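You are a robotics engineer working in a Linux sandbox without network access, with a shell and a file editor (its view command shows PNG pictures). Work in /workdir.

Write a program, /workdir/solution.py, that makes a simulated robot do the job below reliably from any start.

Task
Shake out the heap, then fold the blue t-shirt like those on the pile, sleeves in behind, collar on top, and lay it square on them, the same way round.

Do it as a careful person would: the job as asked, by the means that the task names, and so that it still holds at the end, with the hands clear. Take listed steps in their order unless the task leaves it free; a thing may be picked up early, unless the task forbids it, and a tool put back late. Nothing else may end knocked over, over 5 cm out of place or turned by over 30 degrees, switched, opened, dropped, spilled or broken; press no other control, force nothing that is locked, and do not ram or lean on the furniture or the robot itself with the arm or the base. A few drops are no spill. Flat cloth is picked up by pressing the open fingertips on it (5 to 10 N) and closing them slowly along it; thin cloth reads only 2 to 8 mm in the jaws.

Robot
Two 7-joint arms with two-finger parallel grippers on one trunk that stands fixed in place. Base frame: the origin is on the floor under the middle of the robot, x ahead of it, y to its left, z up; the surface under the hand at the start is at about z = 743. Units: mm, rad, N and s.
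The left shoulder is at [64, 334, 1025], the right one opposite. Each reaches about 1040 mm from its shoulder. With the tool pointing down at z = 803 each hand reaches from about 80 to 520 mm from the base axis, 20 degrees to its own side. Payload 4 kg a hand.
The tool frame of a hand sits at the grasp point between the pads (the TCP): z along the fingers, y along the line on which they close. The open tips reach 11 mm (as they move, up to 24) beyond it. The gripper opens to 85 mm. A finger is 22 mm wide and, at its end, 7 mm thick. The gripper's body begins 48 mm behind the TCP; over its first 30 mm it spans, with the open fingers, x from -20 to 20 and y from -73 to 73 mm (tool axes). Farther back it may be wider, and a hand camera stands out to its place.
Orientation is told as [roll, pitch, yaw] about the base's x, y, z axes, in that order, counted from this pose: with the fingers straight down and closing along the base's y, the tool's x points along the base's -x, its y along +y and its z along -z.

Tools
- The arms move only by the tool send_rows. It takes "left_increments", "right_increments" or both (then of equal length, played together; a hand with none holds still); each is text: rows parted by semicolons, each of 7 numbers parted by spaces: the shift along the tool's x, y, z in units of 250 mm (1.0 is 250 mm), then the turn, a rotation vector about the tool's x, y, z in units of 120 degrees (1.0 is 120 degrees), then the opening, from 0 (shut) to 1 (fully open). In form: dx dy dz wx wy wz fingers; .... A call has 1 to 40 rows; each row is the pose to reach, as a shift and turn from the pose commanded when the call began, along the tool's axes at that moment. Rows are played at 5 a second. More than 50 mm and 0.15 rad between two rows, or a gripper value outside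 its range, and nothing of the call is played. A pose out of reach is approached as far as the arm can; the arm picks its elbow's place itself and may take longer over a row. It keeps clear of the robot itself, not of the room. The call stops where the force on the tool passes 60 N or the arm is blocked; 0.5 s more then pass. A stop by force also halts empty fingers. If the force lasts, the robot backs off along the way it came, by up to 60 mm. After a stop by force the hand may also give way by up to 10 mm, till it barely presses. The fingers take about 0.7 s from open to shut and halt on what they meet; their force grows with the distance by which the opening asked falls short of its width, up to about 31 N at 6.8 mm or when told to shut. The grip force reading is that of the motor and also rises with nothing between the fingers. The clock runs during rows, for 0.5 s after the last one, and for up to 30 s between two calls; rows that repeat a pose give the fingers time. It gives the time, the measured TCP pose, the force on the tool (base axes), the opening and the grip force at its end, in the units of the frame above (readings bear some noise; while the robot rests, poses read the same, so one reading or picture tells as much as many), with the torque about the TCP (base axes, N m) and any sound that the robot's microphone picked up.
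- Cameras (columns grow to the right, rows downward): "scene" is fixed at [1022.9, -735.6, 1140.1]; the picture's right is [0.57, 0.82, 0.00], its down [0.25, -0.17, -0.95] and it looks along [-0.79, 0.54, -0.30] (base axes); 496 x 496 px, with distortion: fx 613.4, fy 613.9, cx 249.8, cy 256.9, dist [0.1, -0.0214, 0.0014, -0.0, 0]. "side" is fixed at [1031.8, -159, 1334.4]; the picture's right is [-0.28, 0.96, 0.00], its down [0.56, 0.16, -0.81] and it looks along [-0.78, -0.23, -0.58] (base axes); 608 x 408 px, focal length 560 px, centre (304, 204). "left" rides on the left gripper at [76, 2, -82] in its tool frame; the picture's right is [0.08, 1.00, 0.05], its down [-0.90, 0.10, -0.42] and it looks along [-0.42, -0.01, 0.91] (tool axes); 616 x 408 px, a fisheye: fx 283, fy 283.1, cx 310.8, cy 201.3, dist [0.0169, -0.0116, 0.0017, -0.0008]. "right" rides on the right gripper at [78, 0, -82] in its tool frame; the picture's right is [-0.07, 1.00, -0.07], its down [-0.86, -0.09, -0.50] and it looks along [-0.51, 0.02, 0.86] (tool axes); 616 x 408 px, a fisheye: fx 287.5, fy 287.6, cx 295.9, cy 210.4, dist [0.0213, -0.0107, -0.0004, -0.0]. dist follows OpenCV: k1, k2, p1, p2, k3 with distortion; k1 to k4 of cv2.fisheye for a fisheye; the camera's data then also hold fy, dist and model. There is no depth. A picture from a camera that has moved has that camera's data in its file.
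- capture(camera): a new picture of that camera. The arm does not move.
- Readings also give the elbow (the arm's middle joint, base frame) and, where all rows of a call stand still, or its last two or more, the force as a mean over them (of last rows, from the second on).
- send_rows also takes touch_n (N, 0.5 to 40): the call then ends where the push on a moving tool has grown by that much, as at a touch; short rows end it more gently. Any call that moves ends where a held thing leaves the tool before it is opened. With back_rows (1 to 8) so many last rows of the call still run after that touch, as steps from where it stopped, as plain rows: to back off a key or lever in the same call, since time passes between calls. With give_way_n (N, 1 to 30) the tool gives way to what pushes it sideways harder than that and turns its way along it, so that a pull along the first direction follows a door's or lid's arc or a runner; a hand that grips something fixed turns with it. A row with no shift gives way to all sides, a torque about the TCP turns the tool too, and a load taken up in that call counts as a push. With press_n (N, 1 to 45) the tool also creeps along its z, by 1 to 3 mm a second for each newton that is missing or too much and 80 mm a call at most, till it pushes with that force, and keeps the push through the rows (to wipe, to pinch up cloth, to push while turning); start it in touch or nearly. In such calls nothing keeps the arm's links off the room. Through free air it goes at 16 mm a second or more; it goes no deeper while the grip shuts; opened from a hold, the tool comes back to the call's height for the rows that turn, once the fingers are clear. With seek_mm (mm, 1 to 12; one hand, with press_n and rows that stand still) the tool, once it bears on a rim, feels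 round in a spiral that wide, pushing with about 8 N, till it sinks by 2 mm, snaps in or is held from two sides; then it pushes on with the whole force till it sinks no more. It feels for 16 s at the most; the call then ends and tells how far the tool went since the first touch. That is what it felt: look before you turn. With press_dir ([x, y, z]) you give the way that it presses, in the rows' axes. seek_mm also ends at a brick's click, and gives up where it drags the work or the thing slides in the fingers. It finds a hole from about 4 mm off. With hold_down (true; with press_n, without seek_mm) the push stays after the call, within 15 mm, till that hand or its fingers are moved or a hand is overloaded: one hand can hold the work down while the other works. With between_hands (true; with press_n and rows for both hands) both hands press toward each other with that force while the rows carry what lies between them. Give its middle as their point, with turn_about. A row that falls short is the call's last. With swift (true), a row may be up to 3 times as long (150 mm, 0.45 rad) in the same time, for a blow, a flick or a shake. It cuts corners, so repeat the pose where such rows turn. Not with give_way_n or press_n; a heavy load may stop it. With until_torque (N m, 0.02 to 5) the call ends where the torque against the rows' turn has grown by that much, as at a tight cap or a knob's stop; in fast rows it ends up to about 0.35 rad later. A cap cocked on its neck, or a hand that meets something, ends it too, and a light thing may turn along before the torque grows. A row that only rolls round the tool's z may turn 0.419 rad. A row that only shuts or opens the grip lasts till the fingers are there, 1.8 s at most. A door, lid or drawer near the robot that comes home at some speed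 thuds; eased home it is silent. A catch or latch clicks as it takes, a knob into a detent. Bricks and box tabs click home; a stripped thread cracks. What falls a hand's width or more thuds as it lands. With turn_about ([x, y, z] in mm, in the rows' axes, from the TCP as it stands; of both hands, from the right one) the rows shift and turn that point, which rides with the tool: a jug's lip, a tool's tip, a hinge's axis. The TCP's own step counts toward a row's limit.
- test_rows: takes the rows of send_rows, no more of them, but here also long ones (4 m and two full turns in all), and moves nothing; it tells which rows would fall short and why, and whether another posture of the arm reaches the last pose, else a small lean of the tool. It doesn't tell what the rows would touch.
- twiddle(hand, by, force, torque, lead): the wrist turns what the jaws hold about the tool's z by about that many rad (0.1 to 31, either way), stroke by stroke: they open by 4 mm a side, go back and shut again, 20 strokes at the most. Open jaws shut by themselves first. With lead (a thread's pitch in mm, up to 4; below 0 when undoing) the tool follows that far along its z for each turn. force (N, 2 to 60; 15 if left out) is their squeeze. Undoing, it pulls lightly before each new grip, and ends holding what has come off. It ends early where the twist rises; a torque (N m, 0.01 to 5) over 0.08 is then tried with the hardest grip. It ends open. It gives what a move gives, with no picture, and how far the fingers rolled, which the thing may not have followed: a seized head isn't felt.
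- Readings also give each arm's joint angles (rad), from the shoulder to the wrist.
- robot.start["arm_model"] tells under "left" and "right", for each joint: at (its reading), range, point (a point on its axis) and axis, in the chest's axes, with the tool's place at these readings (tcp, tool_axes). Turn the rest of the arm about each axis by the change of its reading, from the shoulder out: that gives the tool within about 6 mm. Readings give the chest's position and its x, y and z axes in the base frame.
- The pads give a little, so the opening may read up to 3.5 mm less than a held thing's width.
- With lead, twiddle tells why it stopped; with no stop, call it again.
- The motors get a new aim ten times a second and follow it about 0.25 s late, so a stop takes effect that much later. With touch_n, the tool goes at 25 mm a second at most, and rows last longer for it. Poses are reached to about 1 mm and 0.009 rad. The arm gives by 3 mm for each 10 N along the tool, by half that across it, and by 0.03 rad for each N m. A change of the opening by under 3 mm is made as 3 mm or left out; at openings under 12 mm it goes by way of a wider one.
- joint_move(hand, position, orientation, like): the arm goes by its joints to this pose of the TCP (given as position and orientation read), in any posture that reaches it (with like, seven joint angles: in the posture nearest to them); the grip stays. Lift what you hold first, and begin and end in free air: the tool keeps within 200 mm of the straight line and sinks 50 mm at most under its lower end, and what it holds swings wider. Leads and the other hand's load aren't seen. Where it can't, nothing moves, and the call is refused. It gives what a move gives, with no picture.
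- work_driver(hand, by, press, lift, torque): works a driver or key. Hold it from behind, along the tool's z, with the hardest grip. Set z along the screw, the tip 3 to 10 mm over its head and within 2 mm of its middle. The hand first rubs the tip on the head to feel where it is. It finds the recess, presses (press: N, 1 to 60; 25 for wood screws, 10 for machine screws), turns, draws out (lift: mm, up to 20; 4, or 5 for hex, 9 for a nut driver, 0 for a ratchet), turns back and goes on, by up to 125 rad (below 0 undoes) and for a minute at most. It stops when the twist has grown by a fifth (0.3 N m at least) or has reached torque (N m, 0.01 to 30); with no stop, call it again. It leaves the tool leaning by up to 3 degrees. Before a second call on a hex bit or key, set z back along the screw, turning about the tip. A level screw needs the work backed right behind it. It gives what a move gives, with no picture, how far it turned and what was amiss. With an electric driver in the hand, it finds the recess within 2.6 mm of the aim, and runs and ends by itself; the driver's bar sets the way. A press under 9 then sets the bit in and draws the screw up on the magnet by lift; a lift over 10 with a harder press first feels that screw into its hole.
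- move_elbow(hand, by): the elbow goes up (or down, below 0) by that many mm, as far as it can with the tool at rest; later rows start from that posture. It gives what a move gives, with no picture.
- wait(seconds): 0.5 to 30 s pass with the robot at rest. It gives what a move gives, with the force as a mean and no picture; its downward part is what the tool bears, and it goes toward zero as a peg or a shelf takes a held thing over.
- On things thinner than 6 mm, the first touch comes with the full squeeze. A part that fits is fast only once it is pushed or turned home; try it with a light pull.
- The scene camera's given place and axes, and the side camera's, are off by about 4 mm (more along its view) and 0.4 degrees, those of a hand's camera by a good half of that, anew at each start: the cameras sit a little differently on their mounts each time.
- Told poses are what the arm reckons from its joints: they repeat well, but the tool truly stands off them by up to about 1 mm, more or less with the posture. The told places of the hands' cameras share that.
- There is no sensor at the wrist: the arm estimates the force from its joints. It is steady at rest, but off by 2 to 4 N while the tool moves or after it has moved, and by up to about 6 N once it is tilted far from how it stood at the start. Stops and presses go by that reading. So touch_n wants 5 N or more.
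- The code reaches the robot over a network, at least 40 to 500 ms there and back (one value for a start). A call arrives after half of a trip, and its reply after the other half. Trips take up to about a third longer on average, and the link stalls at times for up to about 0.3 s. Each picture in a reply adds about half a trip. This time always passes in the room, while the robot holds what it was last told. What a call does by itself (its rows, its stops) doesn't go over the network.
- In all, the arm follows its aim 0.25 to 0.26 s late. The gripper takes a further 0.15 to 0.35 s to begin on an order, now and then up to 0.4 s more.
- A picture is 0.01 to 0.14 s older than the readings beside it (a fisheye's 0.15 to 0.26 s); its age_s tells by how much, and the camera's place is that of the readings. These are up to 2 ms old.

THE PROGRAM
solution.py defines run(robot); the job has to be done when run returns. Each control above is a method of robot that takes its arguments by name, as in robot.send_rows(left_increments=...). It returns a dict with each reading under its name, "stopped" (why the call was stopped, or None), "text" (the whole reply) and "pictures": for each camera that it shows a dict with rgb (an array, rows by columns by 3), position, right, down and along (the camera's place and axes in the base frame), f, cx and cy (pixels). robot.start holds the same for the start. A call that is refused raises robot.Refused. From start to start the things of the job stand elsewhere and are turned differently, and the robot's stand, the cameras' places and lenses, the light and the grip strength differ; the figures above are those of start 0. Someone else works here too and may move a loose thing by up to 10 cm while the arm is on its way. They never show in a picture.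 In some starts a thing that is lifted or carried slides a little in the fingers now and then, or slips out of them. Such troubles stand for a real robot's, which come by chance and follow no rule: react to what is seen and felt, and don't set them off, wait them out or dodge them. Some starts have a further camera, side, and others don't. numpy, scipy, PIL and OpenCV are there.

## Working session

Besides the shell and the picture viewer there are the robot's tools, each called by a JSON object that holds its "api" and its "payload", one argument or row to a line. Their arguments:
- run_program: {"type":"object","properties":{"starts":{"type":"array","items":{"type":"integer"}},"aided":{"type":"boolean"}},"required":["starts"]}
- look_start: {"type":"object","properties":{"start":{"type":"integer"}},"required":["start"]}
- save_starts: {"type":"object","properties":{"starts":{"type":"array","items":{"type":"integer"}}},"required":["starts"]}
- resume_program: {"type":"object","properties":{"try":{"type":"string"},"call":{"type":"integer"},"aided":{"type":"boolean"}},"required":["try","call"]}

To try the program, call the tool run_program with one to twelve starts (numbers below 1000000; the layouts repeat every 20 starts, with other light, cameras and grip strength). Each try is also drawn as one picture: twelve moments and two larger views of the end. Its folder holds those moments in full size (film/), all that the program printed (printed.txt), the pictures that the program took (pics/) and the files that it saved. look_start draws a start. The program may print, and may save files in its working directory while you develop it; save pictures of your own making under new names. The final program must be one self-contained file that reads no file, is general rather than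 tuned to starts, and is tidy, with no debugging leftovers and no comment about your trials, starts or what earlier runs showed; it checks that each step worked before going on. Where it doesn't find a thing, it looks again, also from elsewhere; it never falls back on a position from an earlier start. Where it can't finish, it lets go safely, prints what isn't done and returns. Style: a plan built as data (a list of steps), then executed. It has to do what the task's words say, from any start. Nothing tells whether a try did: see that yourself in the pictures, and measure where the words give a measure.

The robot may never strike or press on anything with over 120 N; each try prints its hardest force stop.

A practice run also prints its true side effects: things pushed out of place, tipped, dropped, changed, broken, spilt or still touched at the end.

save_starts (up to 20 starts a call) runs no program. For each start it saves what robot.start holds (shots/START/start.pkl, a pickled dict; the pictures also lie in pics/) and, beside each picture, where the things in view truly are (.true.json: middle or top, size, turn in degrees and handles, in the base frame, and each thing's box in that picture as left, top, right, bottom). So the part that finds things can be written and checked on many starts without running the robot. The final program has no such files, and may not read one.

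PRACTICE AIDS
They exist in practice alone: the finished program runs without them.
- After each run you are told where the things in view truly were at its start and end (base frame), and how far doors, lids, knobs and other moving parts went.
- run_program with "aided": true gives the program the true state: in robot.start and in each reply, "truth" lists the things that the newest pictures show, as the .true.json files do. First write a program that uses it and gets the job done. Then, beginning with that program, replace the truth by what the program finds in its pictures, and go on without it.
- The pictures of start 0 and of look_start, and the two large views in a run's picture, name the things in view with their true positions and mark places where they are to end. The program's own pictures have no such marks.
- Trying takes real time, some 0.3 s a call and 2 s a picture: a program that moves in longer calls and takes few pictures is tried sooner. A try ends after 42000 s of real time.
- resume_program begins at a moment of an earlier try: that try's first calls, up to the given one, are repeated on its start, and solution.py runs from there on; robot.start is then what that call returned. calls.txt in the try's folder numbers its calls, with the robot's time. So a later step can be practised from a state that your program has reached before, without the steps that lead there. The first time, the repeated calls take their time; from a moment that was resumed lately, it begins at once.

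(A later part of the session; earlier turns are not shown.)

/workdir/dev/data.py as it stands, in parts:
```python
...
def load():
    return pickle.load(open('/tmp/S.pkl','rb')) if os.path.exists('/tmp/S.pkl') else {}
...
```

View /workdir/dev/o.png

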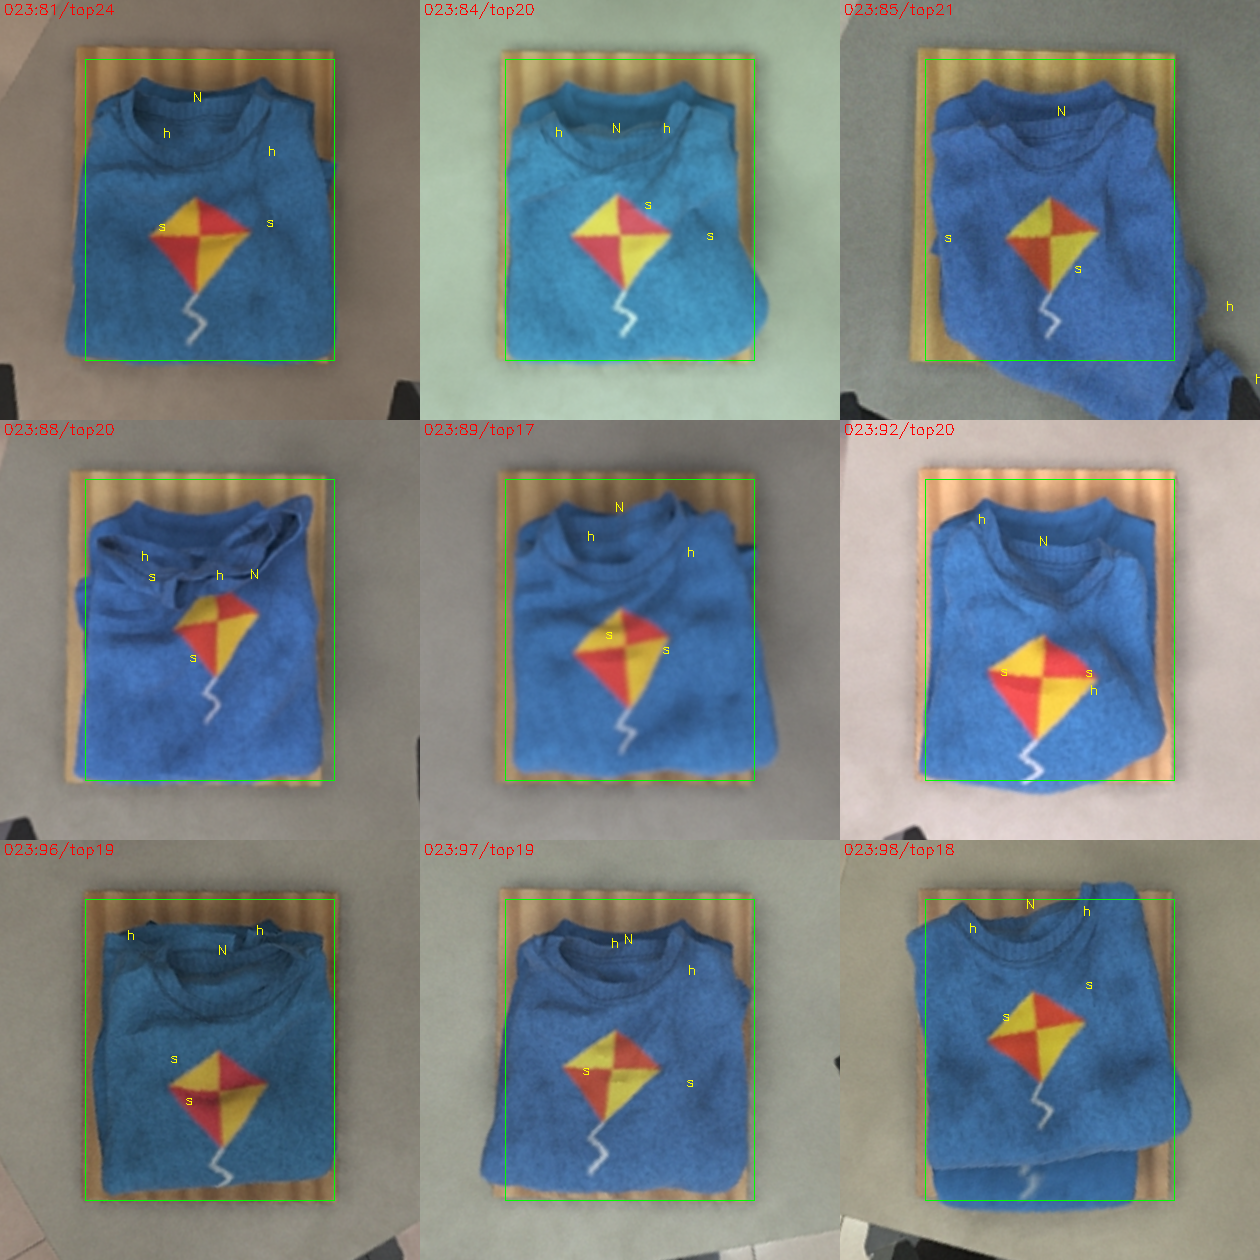

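```bash
cd /workdir; ls runs | head -60 | tr '\n' ' '; echo; for f in e8 e9 e10 x1; do echo "#### $f"; cat dev/$f.py | cut -c1-220 | head -70; done
```

```text
002_start1 004_start0 005_start0 005_start1 005_start2 006_start0 006_start1 006_start11 006_start13 006_start19 006_start2 006_start3 006_start4 006_start5 006_start6 006_start7 006_start8 007_start11 008_start0 009_start0 010_start11 011_start11 012_start11 013_start11 014_start11 015_start11 016_start20 016_start21 016_start22 016_start23 016_start24 016_start25 016_start26 016_start28 016_start30 016_start31 016_start33 016_start36 017_start40 017_start41 017_start43 017_start45 017_start46 017_start47 017_start49 017_start50 017_start51 017_start53 017_start54 017_start56 018_start40 019_start60 019_start62 019_start63 019_start64 019_start66 019_start67 019_start68 019_start70 019_start72 
#### e8
def tips_at(a, h, tip, turn, lean=(0, 0), gap=0.0):
    lean = np.array(lean, float)
    while True:
        p = tip - axes(lean, turn)[:, 2] * tip_reach(gap)
        if a.reaches(h, p, lean, 716) or np.linalg.norm(lean) > 1.8:
            return Pose(p, lean, turn, gap)
        lean = lean + heading(a.bearing(h, tip)) * 0.02


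def tips_of(q):
    return q.p + axes(q.lean, q.turn)[:, 2] * tip_reach(q.gap)


def fold_over(j, e, out, line, lat, height, gap=38, inset=6, roll_in=0.6):
    a = j.arms; h = 'right'
    p = e - out * inset
    m = p - out * gap / 2
    target = m - lat * (2 * (m - line) @ lat + 10)
    j.pinch({h: j.grasp_pose(h, p, out, gap, slack=0.5)})
    q = a.pose[h]
    r = np.linalg.norm(target - m) / 2
    dturn = -2 * wrap(q.turn + np.pi / 2 - angle(lat), np.pi)
    path = []
    n = max(5, int(r / 16))
    for t in np.arange(1, n + 1) / n:
        xy = m + (target - m) * (1 - np.cos(np.pi * t)) / 2 + (p - m) * (1 - t) ** 3
        path.append(tips_at(a, h, at(xy, j.table + 0.68 * r * np.sin(np.pi * t) + t * height), q.turn + dturn * t, q.lean + lat * roll_in * t))
    a.move({h: path}, tag='fold')
    j.eyes.shot(h)
    q = a.pose[h]
    tip = tips_of(q)
    a.move({h: [tips_at(a, h, tip + at(-lat * s, z), q.turn, q.lean, 30) for s, z in ((0, 0), (20, 18), (35, 70))]}, tag='off')


def side_folds(j, A):
    for side, height in ((1, 22), (-1, 30)):
        lat = unit(A[0]) * side
        line = place(A, 0, 200) + lat * 94
        sl = unit(place(A, side * 247, 325) - place(A, side * 138, 393))
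        fold_over(j, edge_point(points(j.mask), place(A, side * 237, 308), sl, reach=90), sl, line, lat, height)
        P = points(j.survey())
        near = P[np.linalg.norm(P - place(A, side * 150, 0), axis=1) < 90]
        e = near[np.argmax(near @ (lat - unit(A[1]) * 0.3))]
        fold_over(j, e + unit(A[1]) * 18, lat, line - lat * (162 - (e - place(A, 0, 0)) @ lat) / 2, lat, 16, gap=34, inset=3)
        j.mask = j.survey()



def turned(v, a):
    return v * np.cos(a) + across(v) * np.sin(a)


class Pair:
    def __init__(self, arms):
        self.arms = arms
        self.start = dict(arms.pose)
        l, r = (tips_of(arms.pose[h])[:2] for h in HANDS)
        self.centre, self.width, self.facing = (l + r) / 2, np.linalg.norm(l - r), wrap(angle(l - r) - np.pi / 2)

    def at(self, centre, z, facing, pitch=0.0, gap=0.0):
        d, by = heading(facing), facing - self.facing
        return {h: tips_at(self.arms, h, at(centre + across(d) * k * self.width / 2, z), self.start[h].turn + by, turned(self.start[h].lean, by) + d * pitch, gap) for h, k in zip(HANDS, (1, -1))}

    def go(self, way, **options):
        return self.arms.move({h: [w[h] for w in way] for h in HANDS}, **options)


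def lay_shoulders(j, A, neck, facing):
    j.pinch(shoulder_poses(j, A, 122))
    p = Pair(j.arms); p.width += 8
#### e9
def tips_at(a, h, tip, turn, lean=(0, 0), gap=0.0):
    lean = np.array(lean, float)
    while True:
        p = tip - axes(lean, turn)[:, 2] * tip_reach(gap)
        if a.reaches(h, p, lean, 716) or np.linalg.norm(lean) > 1.8:
            return Pose(p, lean, turn, gap)
        lean = lean + heading(a.bearing(h, tip)) * 0.02


def tips_of(q):
    return q.p + axes(q.lean, q.turn)[:, 2] * tip_reach(q.gap)


def fold_over(j, p, out, gap, flat, target, lat, height, roll_in=0.5):
    a = j.arms; h = 'right'
    j.pinch({h: j.grasp_pose(h, p, out, gap, slack=0.5)})
    q = a.pose[h]
    r = np.linalg.norm(target - flat) / 2
    dturn = -wrap(q.turn + np.pi / 2 - angle(lat), np.pi) * 1.7
    path = []
    n = max(5, int(r / 16))
    for t in np.arange(0, n + 1) / n:
        xy = flat + (target - flat) * (1 - np.cos(np.pi * t)) / 2
        path.append(tips_at(a, h, at(xy, j.table + 0.5 * r * np.sin(np.pi * t) + 12 + t * (height - 12)), q.turn + dturn * t, q.lean + lat * roll_in * t))
    a.move({h: path}, tag='fold')
    j.eyes.shot(h)
    q = a.pose[h]
    tip = tips_of(q)
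    a.move({h: [tips_at(a, h, tip + at(-lat * s, z), q.turn, q.lean, 40) for s, z in ((0, 0), (20, 70))]}, tag='off')


def side_folds(j, A):
    ax = unit(A[1])
    for side, height in ((1, 20), (-1, 28)):
        lat = unit(A[0]) * side
        P = points(j.mask)
        corner = P[np.argmax(P @ (lat - ax * 0.1))]
        sl = unit(corner - place(A, side * 138, 393))
        e = edge_point(P, corner + across(sl) * np.sign(-across(sl) @ ax) * 22, sl, reach=60)
        fold_over(j, e - sl * 23, sl, 30, place(A, side * 203, 326), place(A, -side * 9, 330), lat, height)
        j.mask = j.survey(); P = points(j.mask)
        o = place(A, 0, 0)
        near = P[(P - o) @ ax < 80]
        e = near[np.argmax(near @ (lat - ax * 0.3))] + ax * 20
        over = (e - o) @ lat - 88
        note('over', over)
        if over > 12:
            fold_over(j, e - lat * 3, lat, 34, e - lat * 18, e - lat * (2 * over - 20 + 6), lat, 16)
            j.mask = j.survey()


def turned(v, a):
    return v * np.cos(a) + across(v) * np.sin(a)


class Pair:
    def __init__(self, arms):
        self.arms = arms
        self.start = dict(arms.pose)
        l, r = (tips_of(arms.pose[h])[:2] for h in HANDS)
        self.centre, self.width, self.facing = (l + r) / 2, np.linalg.norm(l - r), wrap(angle(l - r) - np.pi / 2)

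    def at(self, centre, z, facing, pitch=0.0, gap=0.0):
        d, by = heading(facing), facing - self.facing
        return {h: tips_at(self.arms, h, at(centre + across(d) * k * self.width / 2, z), self.start[h].turn + by, turned(self.start[h].lean, by) + d * pitch, gap) for h, k in zip(HANDS, (1, -1))}

    def go(self, way, **options):
        return self.arms.move({h: [w[h] for w in way] for h in HANDS}, **options)


#### e10
def tips_at(a, h, tip, turn, lean=(0, 0), gap=0.0):
    lean = np.array(lean, float)
    while True:
        p = tip - axes(lean, turn)[:, 2] * tip_reach(gap)
        if a.reaches(h, p, lean, 716) or np.linalg.norm(lean) > 1.8:
            return Pose(p, lean, turn, gap)
        lean = lean + heading(a.bearing(h, tip)) * 0.02


def tips_of(q):
    return q.p + axes(q.lean, q.turn)[:, 2] * tip_reach(q.gap)


def fold_over(j, p, out, gap, flat, target, lat, height, roll_in=0.5):
    a = j.arms; h = 'right'
    j.pinch({h: j.grasp_pose(h, p, out, gap, slack=0.5)})
    q = a.pose[h]
    r = np.linalg.norm(target - flat) / 2
    dturn = -wrap(q.turn + np.pi / 2 - angle(lat), np.pi) * 1.7
    path = []
    n = max(5, int(r / 16))
    for t in np.arange(0, n + 1) / n:
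        xy = flat + (target - flat) * (1 - np.cos(np.pi * t)) / 2
        path.append(tips_at(a, h, at(xy, j.table + 0.5 * r * np.sin(np.pi * t) + 12 + t * (height - 12)), q.turn + dturn * t, q.lean + lat * roll_in * t))
    a.move({h: path}, tag='fold')
    j.eyes.shot(h)
    q = a.pose[h]
    tip = tips_of(q)
    a.move({h: [tips_at(a, h, tip + at(-lat * s, z), q.turn, q.lean, 40) for s, z in ((0, 0), (20, 70))]}, tag='off')


def side_folds(j, A):
    ax = unit(A[1])
    for side, height in ((1, 20), (-1, 28)):
        lat = unit(A[0]) * side
        P = points(j.mask)
        corner = P[np.argmax(P @ (lat - ax * 0.1))]
        sl = unit(corner - place(A, side * 138, 393))
        e = edge_point(P, corner + across(sl) * np.sign(-across(sl) @ ax) * 22, sl, reach=60)
        fold_over(j, e - sl * 23, sl, 30, place(A, side * 203, 326), place(A, -side * 9, 330), lat, height)
        j.mask = j.survey(); P = points(j.mask)
        o = place(A, 0, 0)
        near = P[(P - o) @ ax < 80]
        e = near[np.argmax(near @ (lat - ax * 0.3))] + ax * 20
        over = (e - o) @ lat - 88
        note('over', over)
        if over > 12:
            fold_over(j, e - lat * 3, lat, 34, e - lat * 18, e - lat * (2 * over - 20 + 6), lat, 16)
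            j.mask = j.survey()


def turned(v, a):
    return v * np.cos(a) + across(v) * np.sin(a)


class Pair:
    def __init__(self, arms):
        self.arms = arms
        self.start = dict(arms.pose)
        l, r = (tips_of(arms.pose[h])[:2] for h in HANDS)
        self.centre, self.width, self.facing = (l + r) / 2, np.linalg.norm(l - r), wrap(angle(l - r) - np.pi / 2)

    def at(self, centre, z, facing, pitch=0.0, gap=0.0):
        d, by = heading(facing), facing - self.facing
        return {h: tips_at(self.arms, h, at(centre + across(d) * k * self.width / 2, z), self.start[h].turn + by, turned(self.start[h].lean, by) + d * pitch, gap) for h, k in zip(HANDS, (1, -1))}

    def go(self, way, **options):
        return self.arms.move({h: [w[h] for w in way] for h in HANDS}, **options)


#### x1
def run(robot):
    job=Job(robot); arms=job.arms; job.table=737.
    def st(c,z,f,w,sl,sr=0.,gap=0.):
        bar=Frame(c,f)
        return {h:arms.reach(h,at(bar.place(s*w/2,0),z),f-np.pi/2+(.12 if s>0 else .1),-s*bar.left*l,gap) for h,s,l in zip(HANDS,(1,-1),(sl,sr))}
    def show(): r=arms.reading; note('  ',r['clock'],r['left_joint angles'],r['left_elbow'],r['right_joint angles'],r['right_elbow'],r['right_position'])
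    def go(name,*way):
        note('--',name)
        try:
            paths=arms.route(way,44.)
            note('  test:',robot.test_rows(**arms.rows({h:p[:40] for h,p in paths.items()}))['text'][:400])
            arms.move(*way); show()
        except Setback as e:
            t=arms.reading['text']; note('  STOP',arms.reading['stopped'],'|',t[t.find('chest axes'):][60:700].replace('\n',' ')); show()
            for h in HANDS[::-1]:
                try:
                    arms.reading=robot.move_elbow(hand=h,by=200); t=arms.reading['text']; note('  elbow',h,t[:100].replace('\n',' '),'...',t[t.find('chest axes'):][60:400]); show()
                except robot.Refused as e: note('refused',e)
            try: arms.move(way[-1]); note('  retry ok'); show()
            except Setback: note('  retry failed'); show()
    def reset():
        for h,y in(('left',60),('right',-60)):
            try: arms.move({h:arms.pose[h].shifted(np.array([-y*.5,y,0]))})
            except Setback: pass
        job.look((450,-450))
    job.look((450,-450))
    def twist(j3):
        r=arms.reading; like=[-arms.bearing('right',arms.pose['right'].p)+j3*.9,.3,j3,1.6,-.3*j3,1.3,0]
        arms.reading=robot.joint_move(hand='right',position=r['right_position'],orientation=r['right_orientation'],like=like); arms.sync('right'); note('twist',j3); show()
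    for j3 in (1.2,1.6):
      for w,sl,sr in((144,.48,0),(144,.48,.2)):
        twist(j3)
        go(f'62 w{w} {sl} {sr}',st((748,-297),790,.55,w,sl,sr),st((735,-305),830,.55,w,sl,sr),st((690,-335),865,.55,w,sl,sr),st((600,-385),885,.55,w,sl,sr),st((460,-463),850,.55,w,sl,sr))
        reset(); twist(j3)
        go(f'63 w{w} {sl} {sr}',st((490,-458),850,.48,w,sl,sr),st((560,-420),1004,.48,w,sl,sr),st((497,-105),989,.66,w,sl,sr))
        reset()
    twist(1.3)
    arms.reading=robot.move_elbow(hand='right',by=200); note(arms.reading['text']); show()
    arms.reading=robot.move_elbow(hand='right',by=200); note(arms.reading['text'][:200]); show()
    twist(-2.)
    arms.reading=robot.move_elbow(hand='right',by=200); show()
```

```bash
cd /workdir; python3 - <<'E'
import json,numpy as np
for n in range(20):
    T=json.load(open(f'shots/{n}/pics/000_left.true.json'))['things']
    print(n,[(t['name'][:14],t['centre'],t.get('size'),t.get('yaw')) for t in T if t['name']!='blue t-shirt'])
E
grep -v '^  [0-9]' runs/022_start60/log.txt | cut -c1-200
```

```text
0 [('folded blue t-', [521.0, -49.0, 782.0], [189.0, 229.0, 21.0], -111.0), ('folded blue t-', [527.0, -47.0, 761.0], [189.0, 229.0, 21.0], -113.0), ('pile board', [525.0, -48.0, 747.0], [230.0, 280.0, 8.0], -112.0)]
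1 [('folded blue t-', [578.0, -69.0, 774.0], [189.0, 229.0, 21.0], -60.0), ('folded blue t-', [583.0, -68.0, 753.0], [189.0, 229.0, 21.0], -62.0), ('pile board', [580.0, -65.0, 739.0], [230.0, 280.0, 8.0], -61.0)]
2 [('folded blue t-', [555.0, -16.0, 773.0], [189.0, 229.0, 21.0], -78.0), ('folded blue t-', [564.0, -6.0, 751.0], [189.0, 229.0, 21.0], -80.0), ('pile board', [558.0, -12.0, 737.0], [230.0, 280.0, 8.0], -79.0)]
3 [('folded blue t-', [594.0, -33.0, 787.0], [189.0, 229.0, 21.0], -54.0), ('folded blue t-', [599.0, -31.0, 765.0], [189.0, 229.0, 21.0], -55.0), ('pile board', [596.0, -29.0, 751.0], [230.0, 280.0, 8.0], -54.0)]
4 [('folded blue t-', [541.0, -91.0, 770.0], [189.0, 229.0, 21.0], -94.0), ('folded blue t-', [549.0, -93.0, 749.0], [189.0, 229.0, 21.0], -95.0), ('pile board', [545.0, -89.0, 735.0], [230.0, 280.0, 8.0], -95.0)]
5 [('folded blue t-', [536.0, -59.0, 771.0], [189.0, 229.0, 21.0], -62.0), ('folded blue t-', [542.0, -57.0, 750.0], [189.0, 229.0, 21.0], -64.0), ('pile board', [538.0, -54.0, 736.0], [230.0, 280.0, 8.0], -63.0)]
6 [('folded blue t-', [556.0, -68.0, 776.0], [189.0, 229.0, 21.0], -103.0), ('folded blue t-', [564.0, -74.0, 755.0], [189.0, 229.0, 21.0], -105.0), ('pile board', [561.0, -67.0, 741.0], [230.0, 280.0, 8.0], -104.0)]
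7 [('folded blue t-', [574.0, 83.0, 776.0], [189.0, 229.0, 21.0], -91.0), ('folded blue t-', [582.0, 78.0, 755.0], [189.0, 229.0, 21.0], -92.0), ('pile board', [578.0, 86.0, 741.0], [230.0, 280.0, 8.0], -92.0)]
8 [('folded blue t-', [573.0, -104.0, 780.0], [189.0, 229.0, 21.0], -76.0), ('folded blue t-', [581.0, -97.0, 759.0], [189.0, 229.0, 21.0], -78.0), ('pile board', [576.0, -100.0, 745.0], [230.0, 280.0, 8.0], -77.0)]
9 [('folded blue t-', [576.0, -37.0, 782.0], [189.0, 229.0, 21.0], -85.0), ('folded blue t-', [585.0, -33.0, 761.0], [189.0, 229.0, 21.0], -87.0), ('pile board', [579.0, -34.0, 747.0], [230.0, 280.0, 8.0], -86.0)]
10 [('folded blue t-', [478.0, -99.0, 789.0], [189.0, 229.0, 21.0], -97.0), ('folded blue t-', [485.0, -101.0, 767.0], [189.0, 229.0, 21.0], -99.0), ('pile board', [482.0, -97.0, 753.0], [230.0, 280.0, 8.0], -98.0)]
11 [('folded blue t-', [568.0, -150.0, 778.0], [189.0, 229.0, 21.0], -97.0), ('folded blue t-', [576.0, -153.0, 757.0], [189.0, 229.0, 21.0], -99.0), ('pile board', [573.0, -148.0, 743.0], [230.0, 280.0, 8.0], -98.0)]
12 [('folded blue t-', [557.0, 18.0, 771.0], [189.0, 229.0, 21.0], -76.0), ('folded blue t-', [565.0, 28.0, 749.0], [189.0, 229.0, 21.0], -77.0), ('pile board', [560.0, 22.0, 735.0], [230.0, 280.0, 8.0], -76.0)]
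13 [('folded blue t-', [505.0, -153.0, 781.0], [189.0, 229.0, 21.0], -83.0), ('folded blue t-', [515.0, -144.0, 760.0], [189.0, 229.0, 21.0], -85.0), ('pile board', [509.0, -150.0, 746.0], [230.0, 280.0, 8.0], -84.0)]
14 [('folded blue t-', [602.0, -93.0, 784.0], [189.0, 229.0, 21.0], -58.0), ('folded blue t-', [607.0, -91.0, 762.0], [189.0, 229.0, 21.0], -59.0), ('pile board', [604.0, -88.0, 748.0], [230.0, 280.0, 8.0], -58.0)]
15 [('folded blue t-', [488.0, 7.0, 776.0], [189.0, 229.0, 21.0], -74.0), ('folded blue t-', [496.0, 17.0, 755.0], [189.0, 229.0, 21.0], -76.0), ('pile board', [491.0, 10.0, 741.0], [230.0, 280.0, 8.0], -75.0)]
16 [('folded blue t-', [549.0, -30.0, 780.0], [189.0, 229.0, 21.0], -116.0), ('folded blue t-', [554.0, -28.0, 758.0], [189.0, 229.0, 21.0], -117.0), ('pile board', [554.0, -30.0, 744.0], [230.0, 280.0, 8.0], -116.0)]
17 [('folded blue t-', [509.0, -52.0, 773.0], [189.0, 229.0, 21.0], -94.0), ('folded blue t-', [517.0, -56.0, 751.0], [189.0, 229.0, 21.0], -96.0), ('pile board', [513.0, -50.0, 737.0], [230.0, 280.0, 8.0], -95.0)]
18 [('folded blue t-', [488.0, -42.0, 779.0], [189.0, 229.0, 21.0], -72.0), ('folded blue t-', [495.0, -33.0, 758.0], [189.0, 229.0, 21.0], -73.0), ('pile board', [491.0, -38.0, 744.0], [230.0, 280.0, 8.0], -72.0)]
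19 [('folded blue t-', [570.0, -21.0, 784.0], [189.0, 229.0, 21.0], -88.0), ('folded blue t-', [578.0, -18.0, 763.0], [189.0, 229.0, 21.0], -89.0), ('pile board', [573.0, -18.0, 749.0], [230.0, 280.0, 8.0], -88.0)]
untwist right [0.106, 0.237, -0.557, 1.553, 0.178, 1.04, -0.136] None
pile [521.1 -47.3] -19.65 177.12 216.53 781.92 [  2.8 -20.7]
 truth map 1 [[732, -245, 753], [765, -345, 764], [458, -468, 774], [512, -485, 766], [408, -531, 750]] 0.54 786.00
strip 194.63 439.00
  elbows 0.44 -0.04 None
 truth map 2 [[433, -449, 770], [495, -541, 760], [461, -469, 768], [516, -487, 762], [413, -530, 751]] 0.32 786.00
packet [ -0.9 319.4] 0.84 204.59 246.43 [  0.7 438.5]
  T hem [[-60, 370, 27], [50, 371, 17], [-4, 432, 8], [-31, 345, 330]] 43.00
  elbows 0.29 -0.10 None
  T pinched [[-60, 353, 21], [55, 351, 12], [-1, 373, 28], [68, 357, -1]] 45.00
stack 156.75 34
  T lifted [[-63, 223, 282], [52, 224, 272], [-4, 242, 290], [68, 227, 266]] 305.00
  T over [[60, -125, 265], [-53, -128, 254], [1, -146, 271], [-69, -127, 250]] 287.00
  T laid [[61, 38, 91], [-54, 38, 81], [3, 30, 104], [-69, 34, 73]] 108.00
  T opened [[60, 45, 87], [-53, 43, 77], [4, 11, 103], [-69, 34, 69]] 110.00
pile [533.2 -43.6] -23.88 198.88 221.25 813.77 [ 0.5 -8.5]
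 truth top 3 [[621, -18, 799], [564, -125, 802], [581, -31, 797], [519, -72, 804], [632, -79, 793]] 0.29 832.00
  T end [[61, 84, 56], [-58, 66, 59], [7, 115, 50], [-173, 21, 330]] 89.00
```

```bash
cd /workdir; for f in e8 e9 e10; do echo "#### $f"; tail -n +70 dev/$f.py | cut -c1-200; done; ls runs/01[0-5]_start11/pics | head -120 | tr '\n' ' '
```

```text
#### e8
    p = Pair(j.arms); p.width += 8
    d = heading(facing); z = j.table
    p.go([p.at(p.centre + d * 60, z + 200, p.facing), p.at(neck + d * 330, z + 470, facing), p.at(neck + d * 440, z + 440, facing)], rest=3, tag='lift')
    j.eyes.shot('side')
    p.go([p.at(neck + d * s, z + h, facing, k) for s, h, k in ((230, 190, 0), (85, 28, 0.3), (45, 12, 0.4))], tag='lay')
    p.go([p.at(neck + d * s, z + h, facing, 0.4, 30) for s, h in ((45, 12), (25, 25), (10, 90))], tag='off')


def strip_ends(j, A, v, probe, sign, half, inset):
    P = points(j.mask)
    ax = unit(A[1]); lat = across(ax)
    o = place(A, 0, 0)
    band = P[abs((P - o) @ ax - probe) < 12] @ lat
    mid = o + ax * v
    mid = mid + lat * ((band.min() + band.max()) / 2 - mid @ lat)
    note('strip', v, band.max() - band.min())
    half = min(half, (band.max() - band.min()) / 2 - 16)
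    return sorted((edge_point(P, mid + lat * s * half, ax * sign) - ax * sign * inset for s in (1, -1)), key=lambda p: -p[1])


def cross_fold(j, A):
    ax = unit(A[1]); z = j.table
    hem = strip_ends(j, A, 0, 40, -1, 72, 9)
    top = np.mean(strip_ends(j, A, 405, 350, 1, 72, 0), 0)
    qs = {h: j.grasp_pose(h, p, ax, 42, slack=0.3) for h, p in zip(HANDS, hem)}
    note(hem, top, qs)
    j.pinch(qs)
    j.eyes.shot('right')
    p = Pair(j.arms)
    m = p.centre + ax * 21
    target = top - ax * 42
    r = np.linalg.norm(target - m) / 2
    way = [p.at(m + (target - m) * (1 - np.cos(np.pi * t)) / 2 + (p.centre - m) * (1 - t) ** 3, z + 0.8 * r * np.sin(np.pi * t) + t * 38, p.facing + wrap(angle(-ax) - p.facing) * t, 0.6 * t) for t in 
    p.go(way[:5], tag='cross'); j.eyes.shot('side'); j.eyes.shot('scene')
    p.go(way[5:], tag='cross'); j.eyes.shot('right')
    p.go([p.at(target + ax * s, z + h, angle(-ax), 0.6, 30) for s, h in ((0, 38), (25, 50), (40, 110))], tag='off')


def onto_pile(j, A):
    ax = unit(A[1]); z = j.table
    gap, inset = 58, 20
    pts = strip_ends(j, A, 405, 350, 1, 72, inset)
    P = points(j.mask) @ ax
    hang = np.mean(pts, 0) @ ax - gap / 2 - np.percentile(P, 1)
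    tail = P.max() - np.mean(pts, 0) @ ax + gap / 2
    qs = {h: j.grasp_pose(h, p, ax, gap, slack=0.2, lift=2) for h, p in zip(HANDS, pts)}
    qs = {h: tips_at(j.arms, h, tips_of(q), q.turn, q.lean - ax * 0.08, gap) for h, q in qs.items()}
    note('packet', hang, tail, pts)
    j.pinch(qs, n=7)
    j.eyes.shot('right')
    p = Pair(j.arms)
    u = heading(j.pile_dir); f = j.pile_dir; top = z + 49
    near = j.pile - u * (hang + tail) / 2
    p.go([p.at(p.centre - ax * 50, z + 90, p.facing), p.at(p.centre - ax * 130, z + hang + 100, p.facing), p.at(near + u * 10, top + hang + 45, f)], step=30, rest=5, tag='carry')
    for c in ('scene', 'side', 'right'):
        j.eyes.shot(c)
    p.go([p.at(near + u * 14, top + hang, f), p.at(near + u * hang, top + 40, f, -0.3)], step=20, tag='down')
    for c in ('side', 'right'):
        j.eyes.shot(c)
    p.go([p.at(near + u * (hang + s), top + h, f, -0.3, 30) for s, h in ((0, 40), (60, 46), (60, 130))], step=25, tag='off')
    j.survey(((450, -430), j.pile - (0, 150), j.pile))
    j.eyes.shot('side'); j.eyes.shot('scene')


def run(robot):
    j = Job(robot); a = j.arms
    j.resume()
    j.mask = j.survey()
    cost, A = fit_flat(j.mask); note('fit', cost, A.round(2).tolist())
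    lay_shoulders(j, A, np.array([380., -632.]), 0.5)
    j.mask = j.survey()
    cost, A = fit_flat(j.mask); note('fit', cost, A.round(2).tolist())
    side_folds(j, A)
    cross_fold(j, A)
    j.mask = j.survey()
    onto_pile(j, A)
#### e9

def lay_shoulders(j, A, neck, facing):
    j.pinch(shoulder_poses(j, A, 122))
    p = Pair(j.arms); p.width += 8
    d = heading(facing); z = j.table
    p.go([p.at(p.centre + d * 60, z + 200, p.facing), p.at(neck + d * 330, z + 470, facing), p.at(neck + d * 440, z + 440, facing)], rest=3, tag='lift')
    j.eyes.shot('side')
    p.go([p.at(neck + d * s, z + h, facing, k) for s, h, k in ((230, 190, 0), (85, 28, 0.3), (45, 12, 0.4))], tag='lay')
    p.go([p.at(neck + d * s, z + h, facing, 0.4, 30) for s, h in ((45, 12), (25, 25), (10, 90))], tag='off')


def strip_ends(j, A, v, probe, sign, half, inset):
    P = points(j.mask)
    ax = unit(A[1]); lat = across(ax)
    o = place(A, 0, 0)
    band = P[abs((P - o) @ ax - probe) < 12] @ lat
    mid = o + ax * v
    mid = mid + lat * ((band.min() + band.max()) / 2 - mid @ lat)
    note('strip', v, band.max() - band.min())
    half = min(half, (band.max() - band.min()) / 2 - 16)
    return sorted((edge_point(P, mid + lat * s * half, ax * sign) - ax * sign * inset for s in (1, -1)), key=lambda p: -p[1])


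def cross_fold(j, A):
    ax = unit(A[1]); z = j.table
    hem = strip_ends(j, A, 0, 40, -1, 72, 23)
    top = j.top = np.mean(strip_ends(j, A, 405, 375, 1, 25, 0), 0)
    qs = {h: j.grasp_pose(h, p, ax, 32, slack=0.3) for h, p in zip(HANDS, hem)}
    note(hem, top, qs)
    j.pinch(qs)
    j.eyes.shot('right')
    p = Pair(j.arms)
    m = p.centre + ax * 16
    target = top - ax * 50
    r = np.linalg.norm(target - m) / 2
    way = [p.at(m + (target - m) * (1 - np.cos(np.pi * t)) / 2 + (p.centre - m) * (1 - t) ** 3, z + 0.8 * r * np.sin(np.pi * t) + t * 38, p.facing + wrap(angle(-ax) - p.facing) * t, 0.15 * t) for t in
    p.go(way[:5], tag='cross'); j.eyes.shot('side'); j.eyes.shot('scene')
    p.go(way[5:], tag='cross'); j.eyes.shot('right')
    p.go([p.at(target + ax * s, z + h, angle(-ax), 0.15, 30) for s, h in ((0, 38), (40, 42), (40, 110))], tag='off')


def onto_pile(j, A):
    ax = unit(A[1]); z = j.table
    gap = 54
    pts = [j.top - ax * 26 - across(ax) * k * 70 for k in (1, -1)]
    P = points(j.mask) @ ax
    hang = np.mean(pts, 0) @ ax - gap / 2 - np.percentile(P, 1)
    tail = P.max() - np.mean(pts, 0) @ ax + gap / 2
    qs = {h: j.grasp_pose(h, p, ax, gap, slack=0.2, lift=2) for h, p in zip(HANDS, pts)}
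    qs = {h: tips_at(j.arms, h, tips_of(q), q.turn, q.lean - ax * 0.08, gap) for h, q in qs.items()}
    note('packet', hang, tail, pts)
    j.pinch(qs, n=7)
    j.eyes.shot('right')
    p = Pair(j.arms)
    u = heading(j.pile_dir); f = j.pile_dir; top = z + 49
    near = j.pile - u * (hang + tail) / 2
    p.go([p.at(p.centre - ax * 50, z + 90, p.facing), p.at(p.centre - ax * 130, z + hang + 100, p.facing), p.at(near + u * 10, top + hang + 45, f)], step=30, rest=5, tag='carry')
    for c in ('scene', 'side', 'right'):
        j.eyes.shot(c)
    p.go([p.at(near + u * 14, top + hang, f), p.at(near + u * hang, top + 40, f, -0.3)], step=20, tag='down')
    for c in ('side', 'right'):
        j.eyes.shot(c)
    p.go([p.at(near + u * (hang + s), top + h, f, -0.3, 30) for s, h in ((0, 40), (60, 46), (60, 130))], step=25, tag='off')
    j.survey(((450, -430), j.pile - (0, 150), j.pile))
    j.eyes.shot('side'); j.eyes.shot('scene')


def run(robot):
    j = Job(robot); a = j.arms
    j.resume()
    j.mask = j.survey()
    cost, A = fit_flat(j.mask); note('fit', cost, A.round(2).tolist())
    side_folds(j, A)
    cross_fold(j, A)
    j.mask = j.survey()
    onto_pile(j, A)
    def rows(h, q):
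        p0, R0 = a.pose[h].p, axes(a.pose[h].lean, a.pose[h].turn)
        return ' '.join(f'{v:.5f}' for v in (*(R0.T @ (q.p - p0) / 250), *(Rot.from_matrix(R0.T @ axes(q.lean, q.turn)).as_rotvec() / np.radians(120)), 0))
    d = heading(0.5)
    def two(l, w, pitch, z):
        return {h: tips_at(a, h, at(np.array(l) - across(d) * w * k, j.table + z), 0.5 - np.pi / 2, -across(d) * 0.6 * (1 - k) + d * pitch) for h, k in zip(HANDS, (0, 1))}
    a.move(two((500, -480), 140, 0, 200))
    for l in ((345, -510), (390, -550)):
        for w in (124, 250):
            for pitch in (0, 0.2, 0.4, 0.6):
                q = two(l, w, pitch, 60)
                note('test', l, w, pitch, robot.test_rows(**{h + '_increments': rows(h, q[h]) for h in HANDS})['text'][:400])
#### e10

def lay_shoulders(j, A, neck, facing):
    j.pinch(shoulder_poses(j, A, 122))
    p = Pair(j.arms); p.width += 8
    d = heading(facing); z = j.table
    p.go([p.at(p.centre + d * 60, z + 200, p.facing), p.at(neck + d * 330, z + 470, facing), p.at(neck + d * 440, z + 440, facing)], rest=3, tag='lift')
    j.eyes.shot('side')
    p.go([p.at(neck + d * s, z + h, facing, k) for s, h, k in ((230, 190, 0), (85, 28, 0.3), (45, 12, 0.4))], tag='lay')
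    p.go([p.at(neck + d * s, z + h, facing, 0.4, 30) for s, h in ((45, 12), (25, 25), (10, 90))], tag='off')


def strip_ends(j, A, v, probe, sign, half, inset):
    P = points(j.mask)
    ax = unit(A[1]); lat = across(ax)
    o = place(A, 0, 0)
    band = P[abs((P - o) @ ax - probe) < 12] @ lat
    mid = o + ax * v
    mid = mid + lat * ((band.min() + band.max()) / 2 - mid @ lat)
    note('strip', v, band.max() - band.min())
    half = min(half, (band.max() - band.min()) / 2 - 16)
    return sorted((edge_point(P, mid + lat * s * half, ax * sign) - ax * sign * inset for s in (1, -1)), key=lambda p: -p[1])


def cross_fold(j, A):
    ax = unit(A[1]); z = j.table
    hem = strip_ends(j, A, 0, 40, -1, 72, 23)
    top = j.top = np.mean(strip_ends(j, A, 405, 375, 1, 25, 0), 0)
    qs = {h: j.grasp_pose(h, p, ax, 32, slack=0.3) for h, p in zip(HANDS, hem)}
    note(hem, top, qs)
    j.pinch(qs)
    j.eyes.shot('right')
    p = Pair(j.arms)
    m = p.centre + ax * 16
    target = top - ax * 58
    r = np.linalg.norm(target - m) / 2
    way = [p.at(m + (target - m) * (1 - np.cos(np.pi * t)) / 2 + (p.centre - m) * (1 - t) ** 3, z + 0.8 * r * np.sin(np.pi * t) + t * 38, p.facing + wrap(angle(-ax) - p.facing) * t, 0) for t in np.ara
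    p.go(way[:5], tag='cross'); j.eyes.shot('side'); j.eyes.shot('scene')
    p.go(way[5:], tag='cross'); j.eyes.shot('right')
    p.go([p.at(target + ax * s, z + h, angle(-ax), 0, 40) for s, h in ((0, 38), (10, 100))], tag='off')


def onto_pile(j, A):
    ax = unit(A[1]); z = j.table
    gap = 54
    pts = [j.top - ax * 29 - across(ax) * k * 70 for k in (1, -1)]
    P = points(j.mask) @ ax
    hang = np.mean(pts, 0) @ ax - gap / 2 - np.percentile(P, 1)
    tail = P.max() - np.mean(pts, 0) @ ax + gap / 2
    qs = {h: j.grasp_pose(h, p, ax, gap, slack=0.2, lift=2) for h, p in zip(HANDS, pts)}
    qs = {h: tips_at(j.arms, h, tips_of(q), q.turn, q.lean - ax * 0.08, gap) for h, q in qs.items()}
    note('packet', hang, tail, pts)
    j.pinch(qs, n=7, toward=-ax)
    j.eyes.shot('right')
    p = Pair(j.arms)
    u = heading(j.pile_dir); f = j.pile_dir; top = z + 49
    near = j.pile - u * (hang + tail) / 2
    p.go([p.at(p.centre - ax * 50, z + 90, p.facing), p.at(p.centre - ax * 130, z + hang + 100, p.facing), p.at(near + u * 10, top + hang + 45, f)], step=30, rest=5, tag='carry')
    for c in ('scene', 'side', 'right'):
        j.eyes.shot(c)
    p.go([p.at(near + u * 14, top + hang, f), p.at(near + u * hang, top + 40, f, -0.3)], step=20, tag='down')
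    for c in ('side', 'right'):
        j.eyes.shot(c)
    p.go([p.at(near + u * (hang + s), top + h, f, -0.3, 30) for s, h in ((0, 40), (60, 46), (60, 130))], step=25, tag='off')
    for k in range(2):
        j.survey((j.pile - (0, 150), j.pile))
        j.eyes.shot('side'); j.eyes.shot('scene')
        if k == 0:
            p.go([p.at(j.pile + u * s, top + h, f, 0, 0) for s, h in ((30, 120), (30, 50))], tag='to')
            p.go([p.at(j.pile + u * s, top + h, f, 0, 0) for s, h in ((40, 16), (80, 12))], step=15, tag='stroke')
            p.go([p.at(j.pile + u * s, top + h, f, 0, 0) for s, h in ((100, 40), (100, 120))], tag='off')


def run(robot):
    j = Job(robot); a = j.arms
    j.resume()
    j.mask = j.survey()
    A = np.array([[-0.43, 0.93], [-0.88, -0.41], [761.42, -440.33]])
    cross_fold(j, A)
    j.mask = j.survey()
    onto_pile(j, A)
runs/010_start11/pics: 113_right.json 113_right.png 114_left.json 114_left.png 117_right.json 117_right.png 119_right.json 119_right.png 121_right.json 121_right.png 125_right.json 125_right.png 127_scene.json 127_scene.png 128_side.json 128_side.png 132_right.json 132_right.png 135_right.json 135_right.png 137_right.json 137_right.png 140_right.json 140_right.png 143_right.json 143_right.png 144_side.json 144_side.png 147_right.json 147_right.png 149_right.json 149_right.png 151_right.json 151_right.png 155_right.json 155_right.png 157_right.json 157_right.png 158_side.json 158_side.png 161_right.json 161_right.png 163_right.json 163_right.png 166_right.json 166_right.png 169_right.json 169_right.png 171_right.json 171_right.png 172_side.json 172_side.png 176_right.json 176_right.png 178_right.json 178_right.png 180_right.json 180_right.png 183_right.json 183_right.png 185_right.json 185_right.png 186_side.json 186_side.png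 190_right.json 190_right.png 192_right.json 192_right.png 194_right.json 194_right.png  runs/011_start11/pics: 114_right.json 114_right.png 115_left.json 115_left.png 117_right.json 117_right.png 119_right.json 119_right.png 121_right.json 121_right.png 125_right.json 125_right.png 127_scene.json 127_scene.png 128_side.json 128_side.png 132_right.json 132_right.png 135_right.json 135_right.png 137_right.json 137_right.png 142_right.json 142_right.png 145_right.json 145_right.png 147_right.json 147_right.png 149_right.json 149_right.png 154_right.json 154_right.png 157_right.json 157_right.png 159_right.json 159_right.png 162_right.json 162_right.png 166_right.json 166_right.png 170_right.json 170_right.png 172_right.json 172_right.png 174_right.json 174_right.png 178_right.json 
```

```bash
cd /workdir; for n in 81 84 85 88 89 92 96 97 98; do echo "== $n"; awk '/STEP fold the hem/{p=1; print prev} /truth/{prev=$0} p' runs/023_start$n/log.txt | grep -v '^  [0-9]' | grep -v -E 'elbows|untwist|STEP' | cut -c1-170 | head -9; done
```

```text
== 81
 truth map 20 [[724, -352, 754], [724, -414, 749], [458, -513, 764], [495, -581, 746], [382, -588, 744]] 0.52 773.00
 truth map 21 [[405, -530, 752], [462, -594, 747], [461, -502, 755], [496, -582, 744], [382, -586, 744]] 0.30 781.00
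packet [ 18.2 302.2] 1.37 195.05 248.03 [ 12.8 422.2]
pile [575.5 -67.2] 31.00 177.30 214.30 783.91 [  2.7 -19.9]
stack 159.09 23.55
pile [563.8 -67.8] 30.67 193.70 210.43 826.69 [  2.5 -19.9]
 truth top 22 [[610, -12, 798], [637, -88, 793], [545, -45, 789], [588, -115, 814], [642, -19, 788]] 0.26 828.00
motif [  8.1 -30.2] [  5.5 -10.3] [  6.5 -15.6] -0.33 14.16
pile [566.1 -67.5] 30.26 195.74 207.02 823.92 [  1.4 -14.8]
== 84
 truth map 16 [[742, -354, 747], [769, -418, 749], [516, -583, 740], [472, -568, 750], [391, -576, 733]] 0.53 770.00
 truth map 17 [[452, -507, 787], [441, -589, 758], [522, -578, 740], [477, -561, 747], [397, -568, 732]] 0.28 787.00
packet [  6.6 303.1] 3.57 199.54 225.91 [  6.6 417.1]
pile [538.7 -90.1] -3.37 177.22 214.76 770.38 [  1.9 -20.6]
stack 142.80 15.40
pile [525.1 -96. ] -3.38 189.79 215.82 815.97 [ 10.5 -23.4]
 truth top 18 [[601, -43, 794], [592, -129, 794], [508, -152, 808], [534, -106, 804], [597, -82, 793]] 0.24 828.00
motif [  3.8 -36.7] [ -6.7 -13.3] [ -4.6 -20.3] -0.02 13.86
pile [530.8 -94.3] -2.42 191.95 209.24 814.47 [ 10.6 -15.4]
== 85
 truth map 19 [[723, -334, 749], [748, -385, 752], [509, -508, 753], [439, -449, 758], [389, -540, 736]] 0.51 766.00
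 truth map 20 [[434, -470, 755], [463, -532, 749], [520, -505, 749], [447, -448, 750], [398, -538, 736]] 0.30 786.00
packet [  3.7 307. ] 1.39 203.56 246.62 [  1. 421.]
pile [530.7 -58. ] 28.59 175.34 212.22 781.89 [  2.6 -19.8]
stack 154.53 21.26
 truth top 21 [[535, -214, 748], [497, -260, 746], [507, -99, 783], [481, -1, 783], [606, -31, 783]] 0.34 817.00
SETBACK the shirt does not lie on the pile
== 88
 truth map 18 [[712, -369, 756], [723, -419, 753], [489, -506, 754], [418, -497, 761], [392, -586, 746]] 0.48 776.00
 truth map 19 [[413, -497, 761], [454, -550, 753], [492, -504, 750], [421, -494, 757], [393, -582, 746]] 0.30 782.00
packet [  8.5 299.4] 1.37 187.60 248.07 [  7.9 417.5]
pile [568.4 -96.4] 14.28 175.74 212.94 789.28 [  1.3 -20.1]
stack 156.97 22.48
pile [561.4 -95.7] 15.82 183.03 209.80 819.39 [-15.7  10.1]
 truth top 20 [[615, -42, 801], [615, -101, 799], [550, -97, 801], [602, -52, 804], [622, -126, 831]] 0.24 854.00
motif [-13.    3.9] [ 2.4 -6.6] [-3.8  1.1] 1.55 5.15
== 89
 truth map 15 [[727, -334, 758], [724, -387, 760], [465, -485, 769], [496, -511, 748], [379, -551, 749]] 0.50 783.00
 truth map 16 [[398, -493, 761], [455, -560, 755], [467, -482, 764], [497, -509, 748], [379, -546, 750]] 0.29 788.00
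packet [ 11.9 312.5] 1.54 190.75 239.25 [  8.  430.6]
pile [573.4 -37.2] 7.43 175.84 215.15 788.72 [  3.9 -20.5]
stack 153.90 20.95
pile [572.6 -45.9] 6.78 189.75 202.39 832.65 [ 14.4 -12.8]
 truth top 17 [[644, -1, 803], [639, -78, 801], [571, -22, 806], [564, -66, 816], [668, -20, 796]] 0.25 841.00
motif [  6.  -14.5] [-8.6 -1.9] [-6.  -2.2] -0.65 14.57
== 92
 truth map 16 [[801, -244, 745], [805, -321, 743], [531, -391, 755], [553, -450, 745], [438, -468, 734]] 0.49 774.00
 truth map 17 [[434, -407, 750], [534, -471, 759], [532, -388, 749], [559, -445, 742], [442, -459, 734]] 0.27 797.00
packet [ 13.6 302.9] 5.06 202.88 229.87 [ 14.  419.4]
pile [556.5  19.4] 15.73 175.66 214.92 776.88 [  2.9 -20.6]
stack 150.42 19.21
pile [542.9  16.7] 17.54 162.05 211.52 836.35 [  1.  -42.5]
 truth top 18 [[614, 89, 808], [519, -27, 803], [509, 42, 811], [528, -23, 815], [603, 42, 783]] 0.22 836.00
motif [  0.8 -56.4] [  1.2 -13.9] [  0.1 -28.6] 1.81 12.69
pile [543.3  19.8] 15.41 167.95 207.78 831.70 [  0.8 -28.7]
== 96
 truth map 15 [[761, -259, 746], [802, -347, 761], [485, -450, 780], [519, -428, 756], [428, -522, 744]] 0.51 792.00
 truth map 16 [[439, -434, 790], [463, -533, 756], [489, -437, 767], [529, -422, 752], [434, -513, 744]] 0.27 799.00
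packet [ -6.5 310.8] 1.95 183.29 220.73 [ -0.7 429.2]
pile [546.6 -29.9] -25.97 177.57 214.93 782.12 [  0.3 -20.5]
stack 146.04 17.02
pile [535.6 -31.4] -23.96 174.75 211.81 825.99 [ -6.2 -44.4]
 truth top 17 [[639, -13, 798], [600, -101, 815], [542, -1, 795], [505, 3, 814], [595, -70, 806]] 0.27 833.00
motif [-13.8 -53.4] [-6.1 -9.2] [-10.6 -23.7] 2.01 10.04
pile [543.5 -29.6] -24.10 175.65 198.78 825.39 [ -4.2 -32.6]
== 97
 truth map 15 [[772, -285, 741], [777, -354, 753], [500, -447, 753], [540, -508, 746], [425, -522, 737]] 0.51 767.00
 truth map 16 [[447, -476, 762], [489, -526, 752], [508, -439, 750], [547, -501, 744], [430, -513, 737]] 0.28 779.00
packet [  8.1 307.7] 0.63 191.78 229.49 [ 11.  428.3]
pile [508.6 -48.2] -3.37 176.87 215.00 774.63 [  2.3 -20.5]
stack 152.07 20.04
pile [502.3 -40.1] -4.09 191.10 205.37 814.31 [  8.4 -18.5]
 truth top 17 [[588, -43, 798], [563, -99, 793], [493, -15, 788], [478, -89, 815], [587, -51, 805]] 0.25 834.00
motif [ 16.3 -25.1] [ 7.6 -6.7] [ 11.7 -10.4] -0.73 15.83
pile [504.2 -41.5] -4.80 197.24 204.14 809.62 [  5.5 -12.7]
== 98
 truth map 14 [[734, -304, 752], [750, -377, 757], [477, -456, 767], [483, -527, 746], [392, -539, 754]] 0.50 784.00
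 truth map 15 [[413, -464, 767], [444, -539, 758], [477, -451, 760], [484, -524, 745], [392, -533, 752]] 0.29 788.00
packet [ 14.8 312.2] 1.09 196.98 239.28 [ 12.7 431.5]
pile [487.7 -40.3] 19.98 177.25 217.12 779.52 [  3.4 -21.3]
stack 154.27 21.14
pile [521.5 -51.7] 20.14 206.88 253.31 813.35 [10.1 40.9]
 truth top 16 [[606, 37, 786], [627, -35, 760], [547, -5, 794], [600, -57, 805], [628, 3, 756]] 0.26 830.00
motif [-12.   68.7] [-22.3  27.9] [-24.   55.1] 0.15 45.81
pile [486.4 -39.6] 26.35 202.08 248.59 811.12 [ 7.5 21.4]
```

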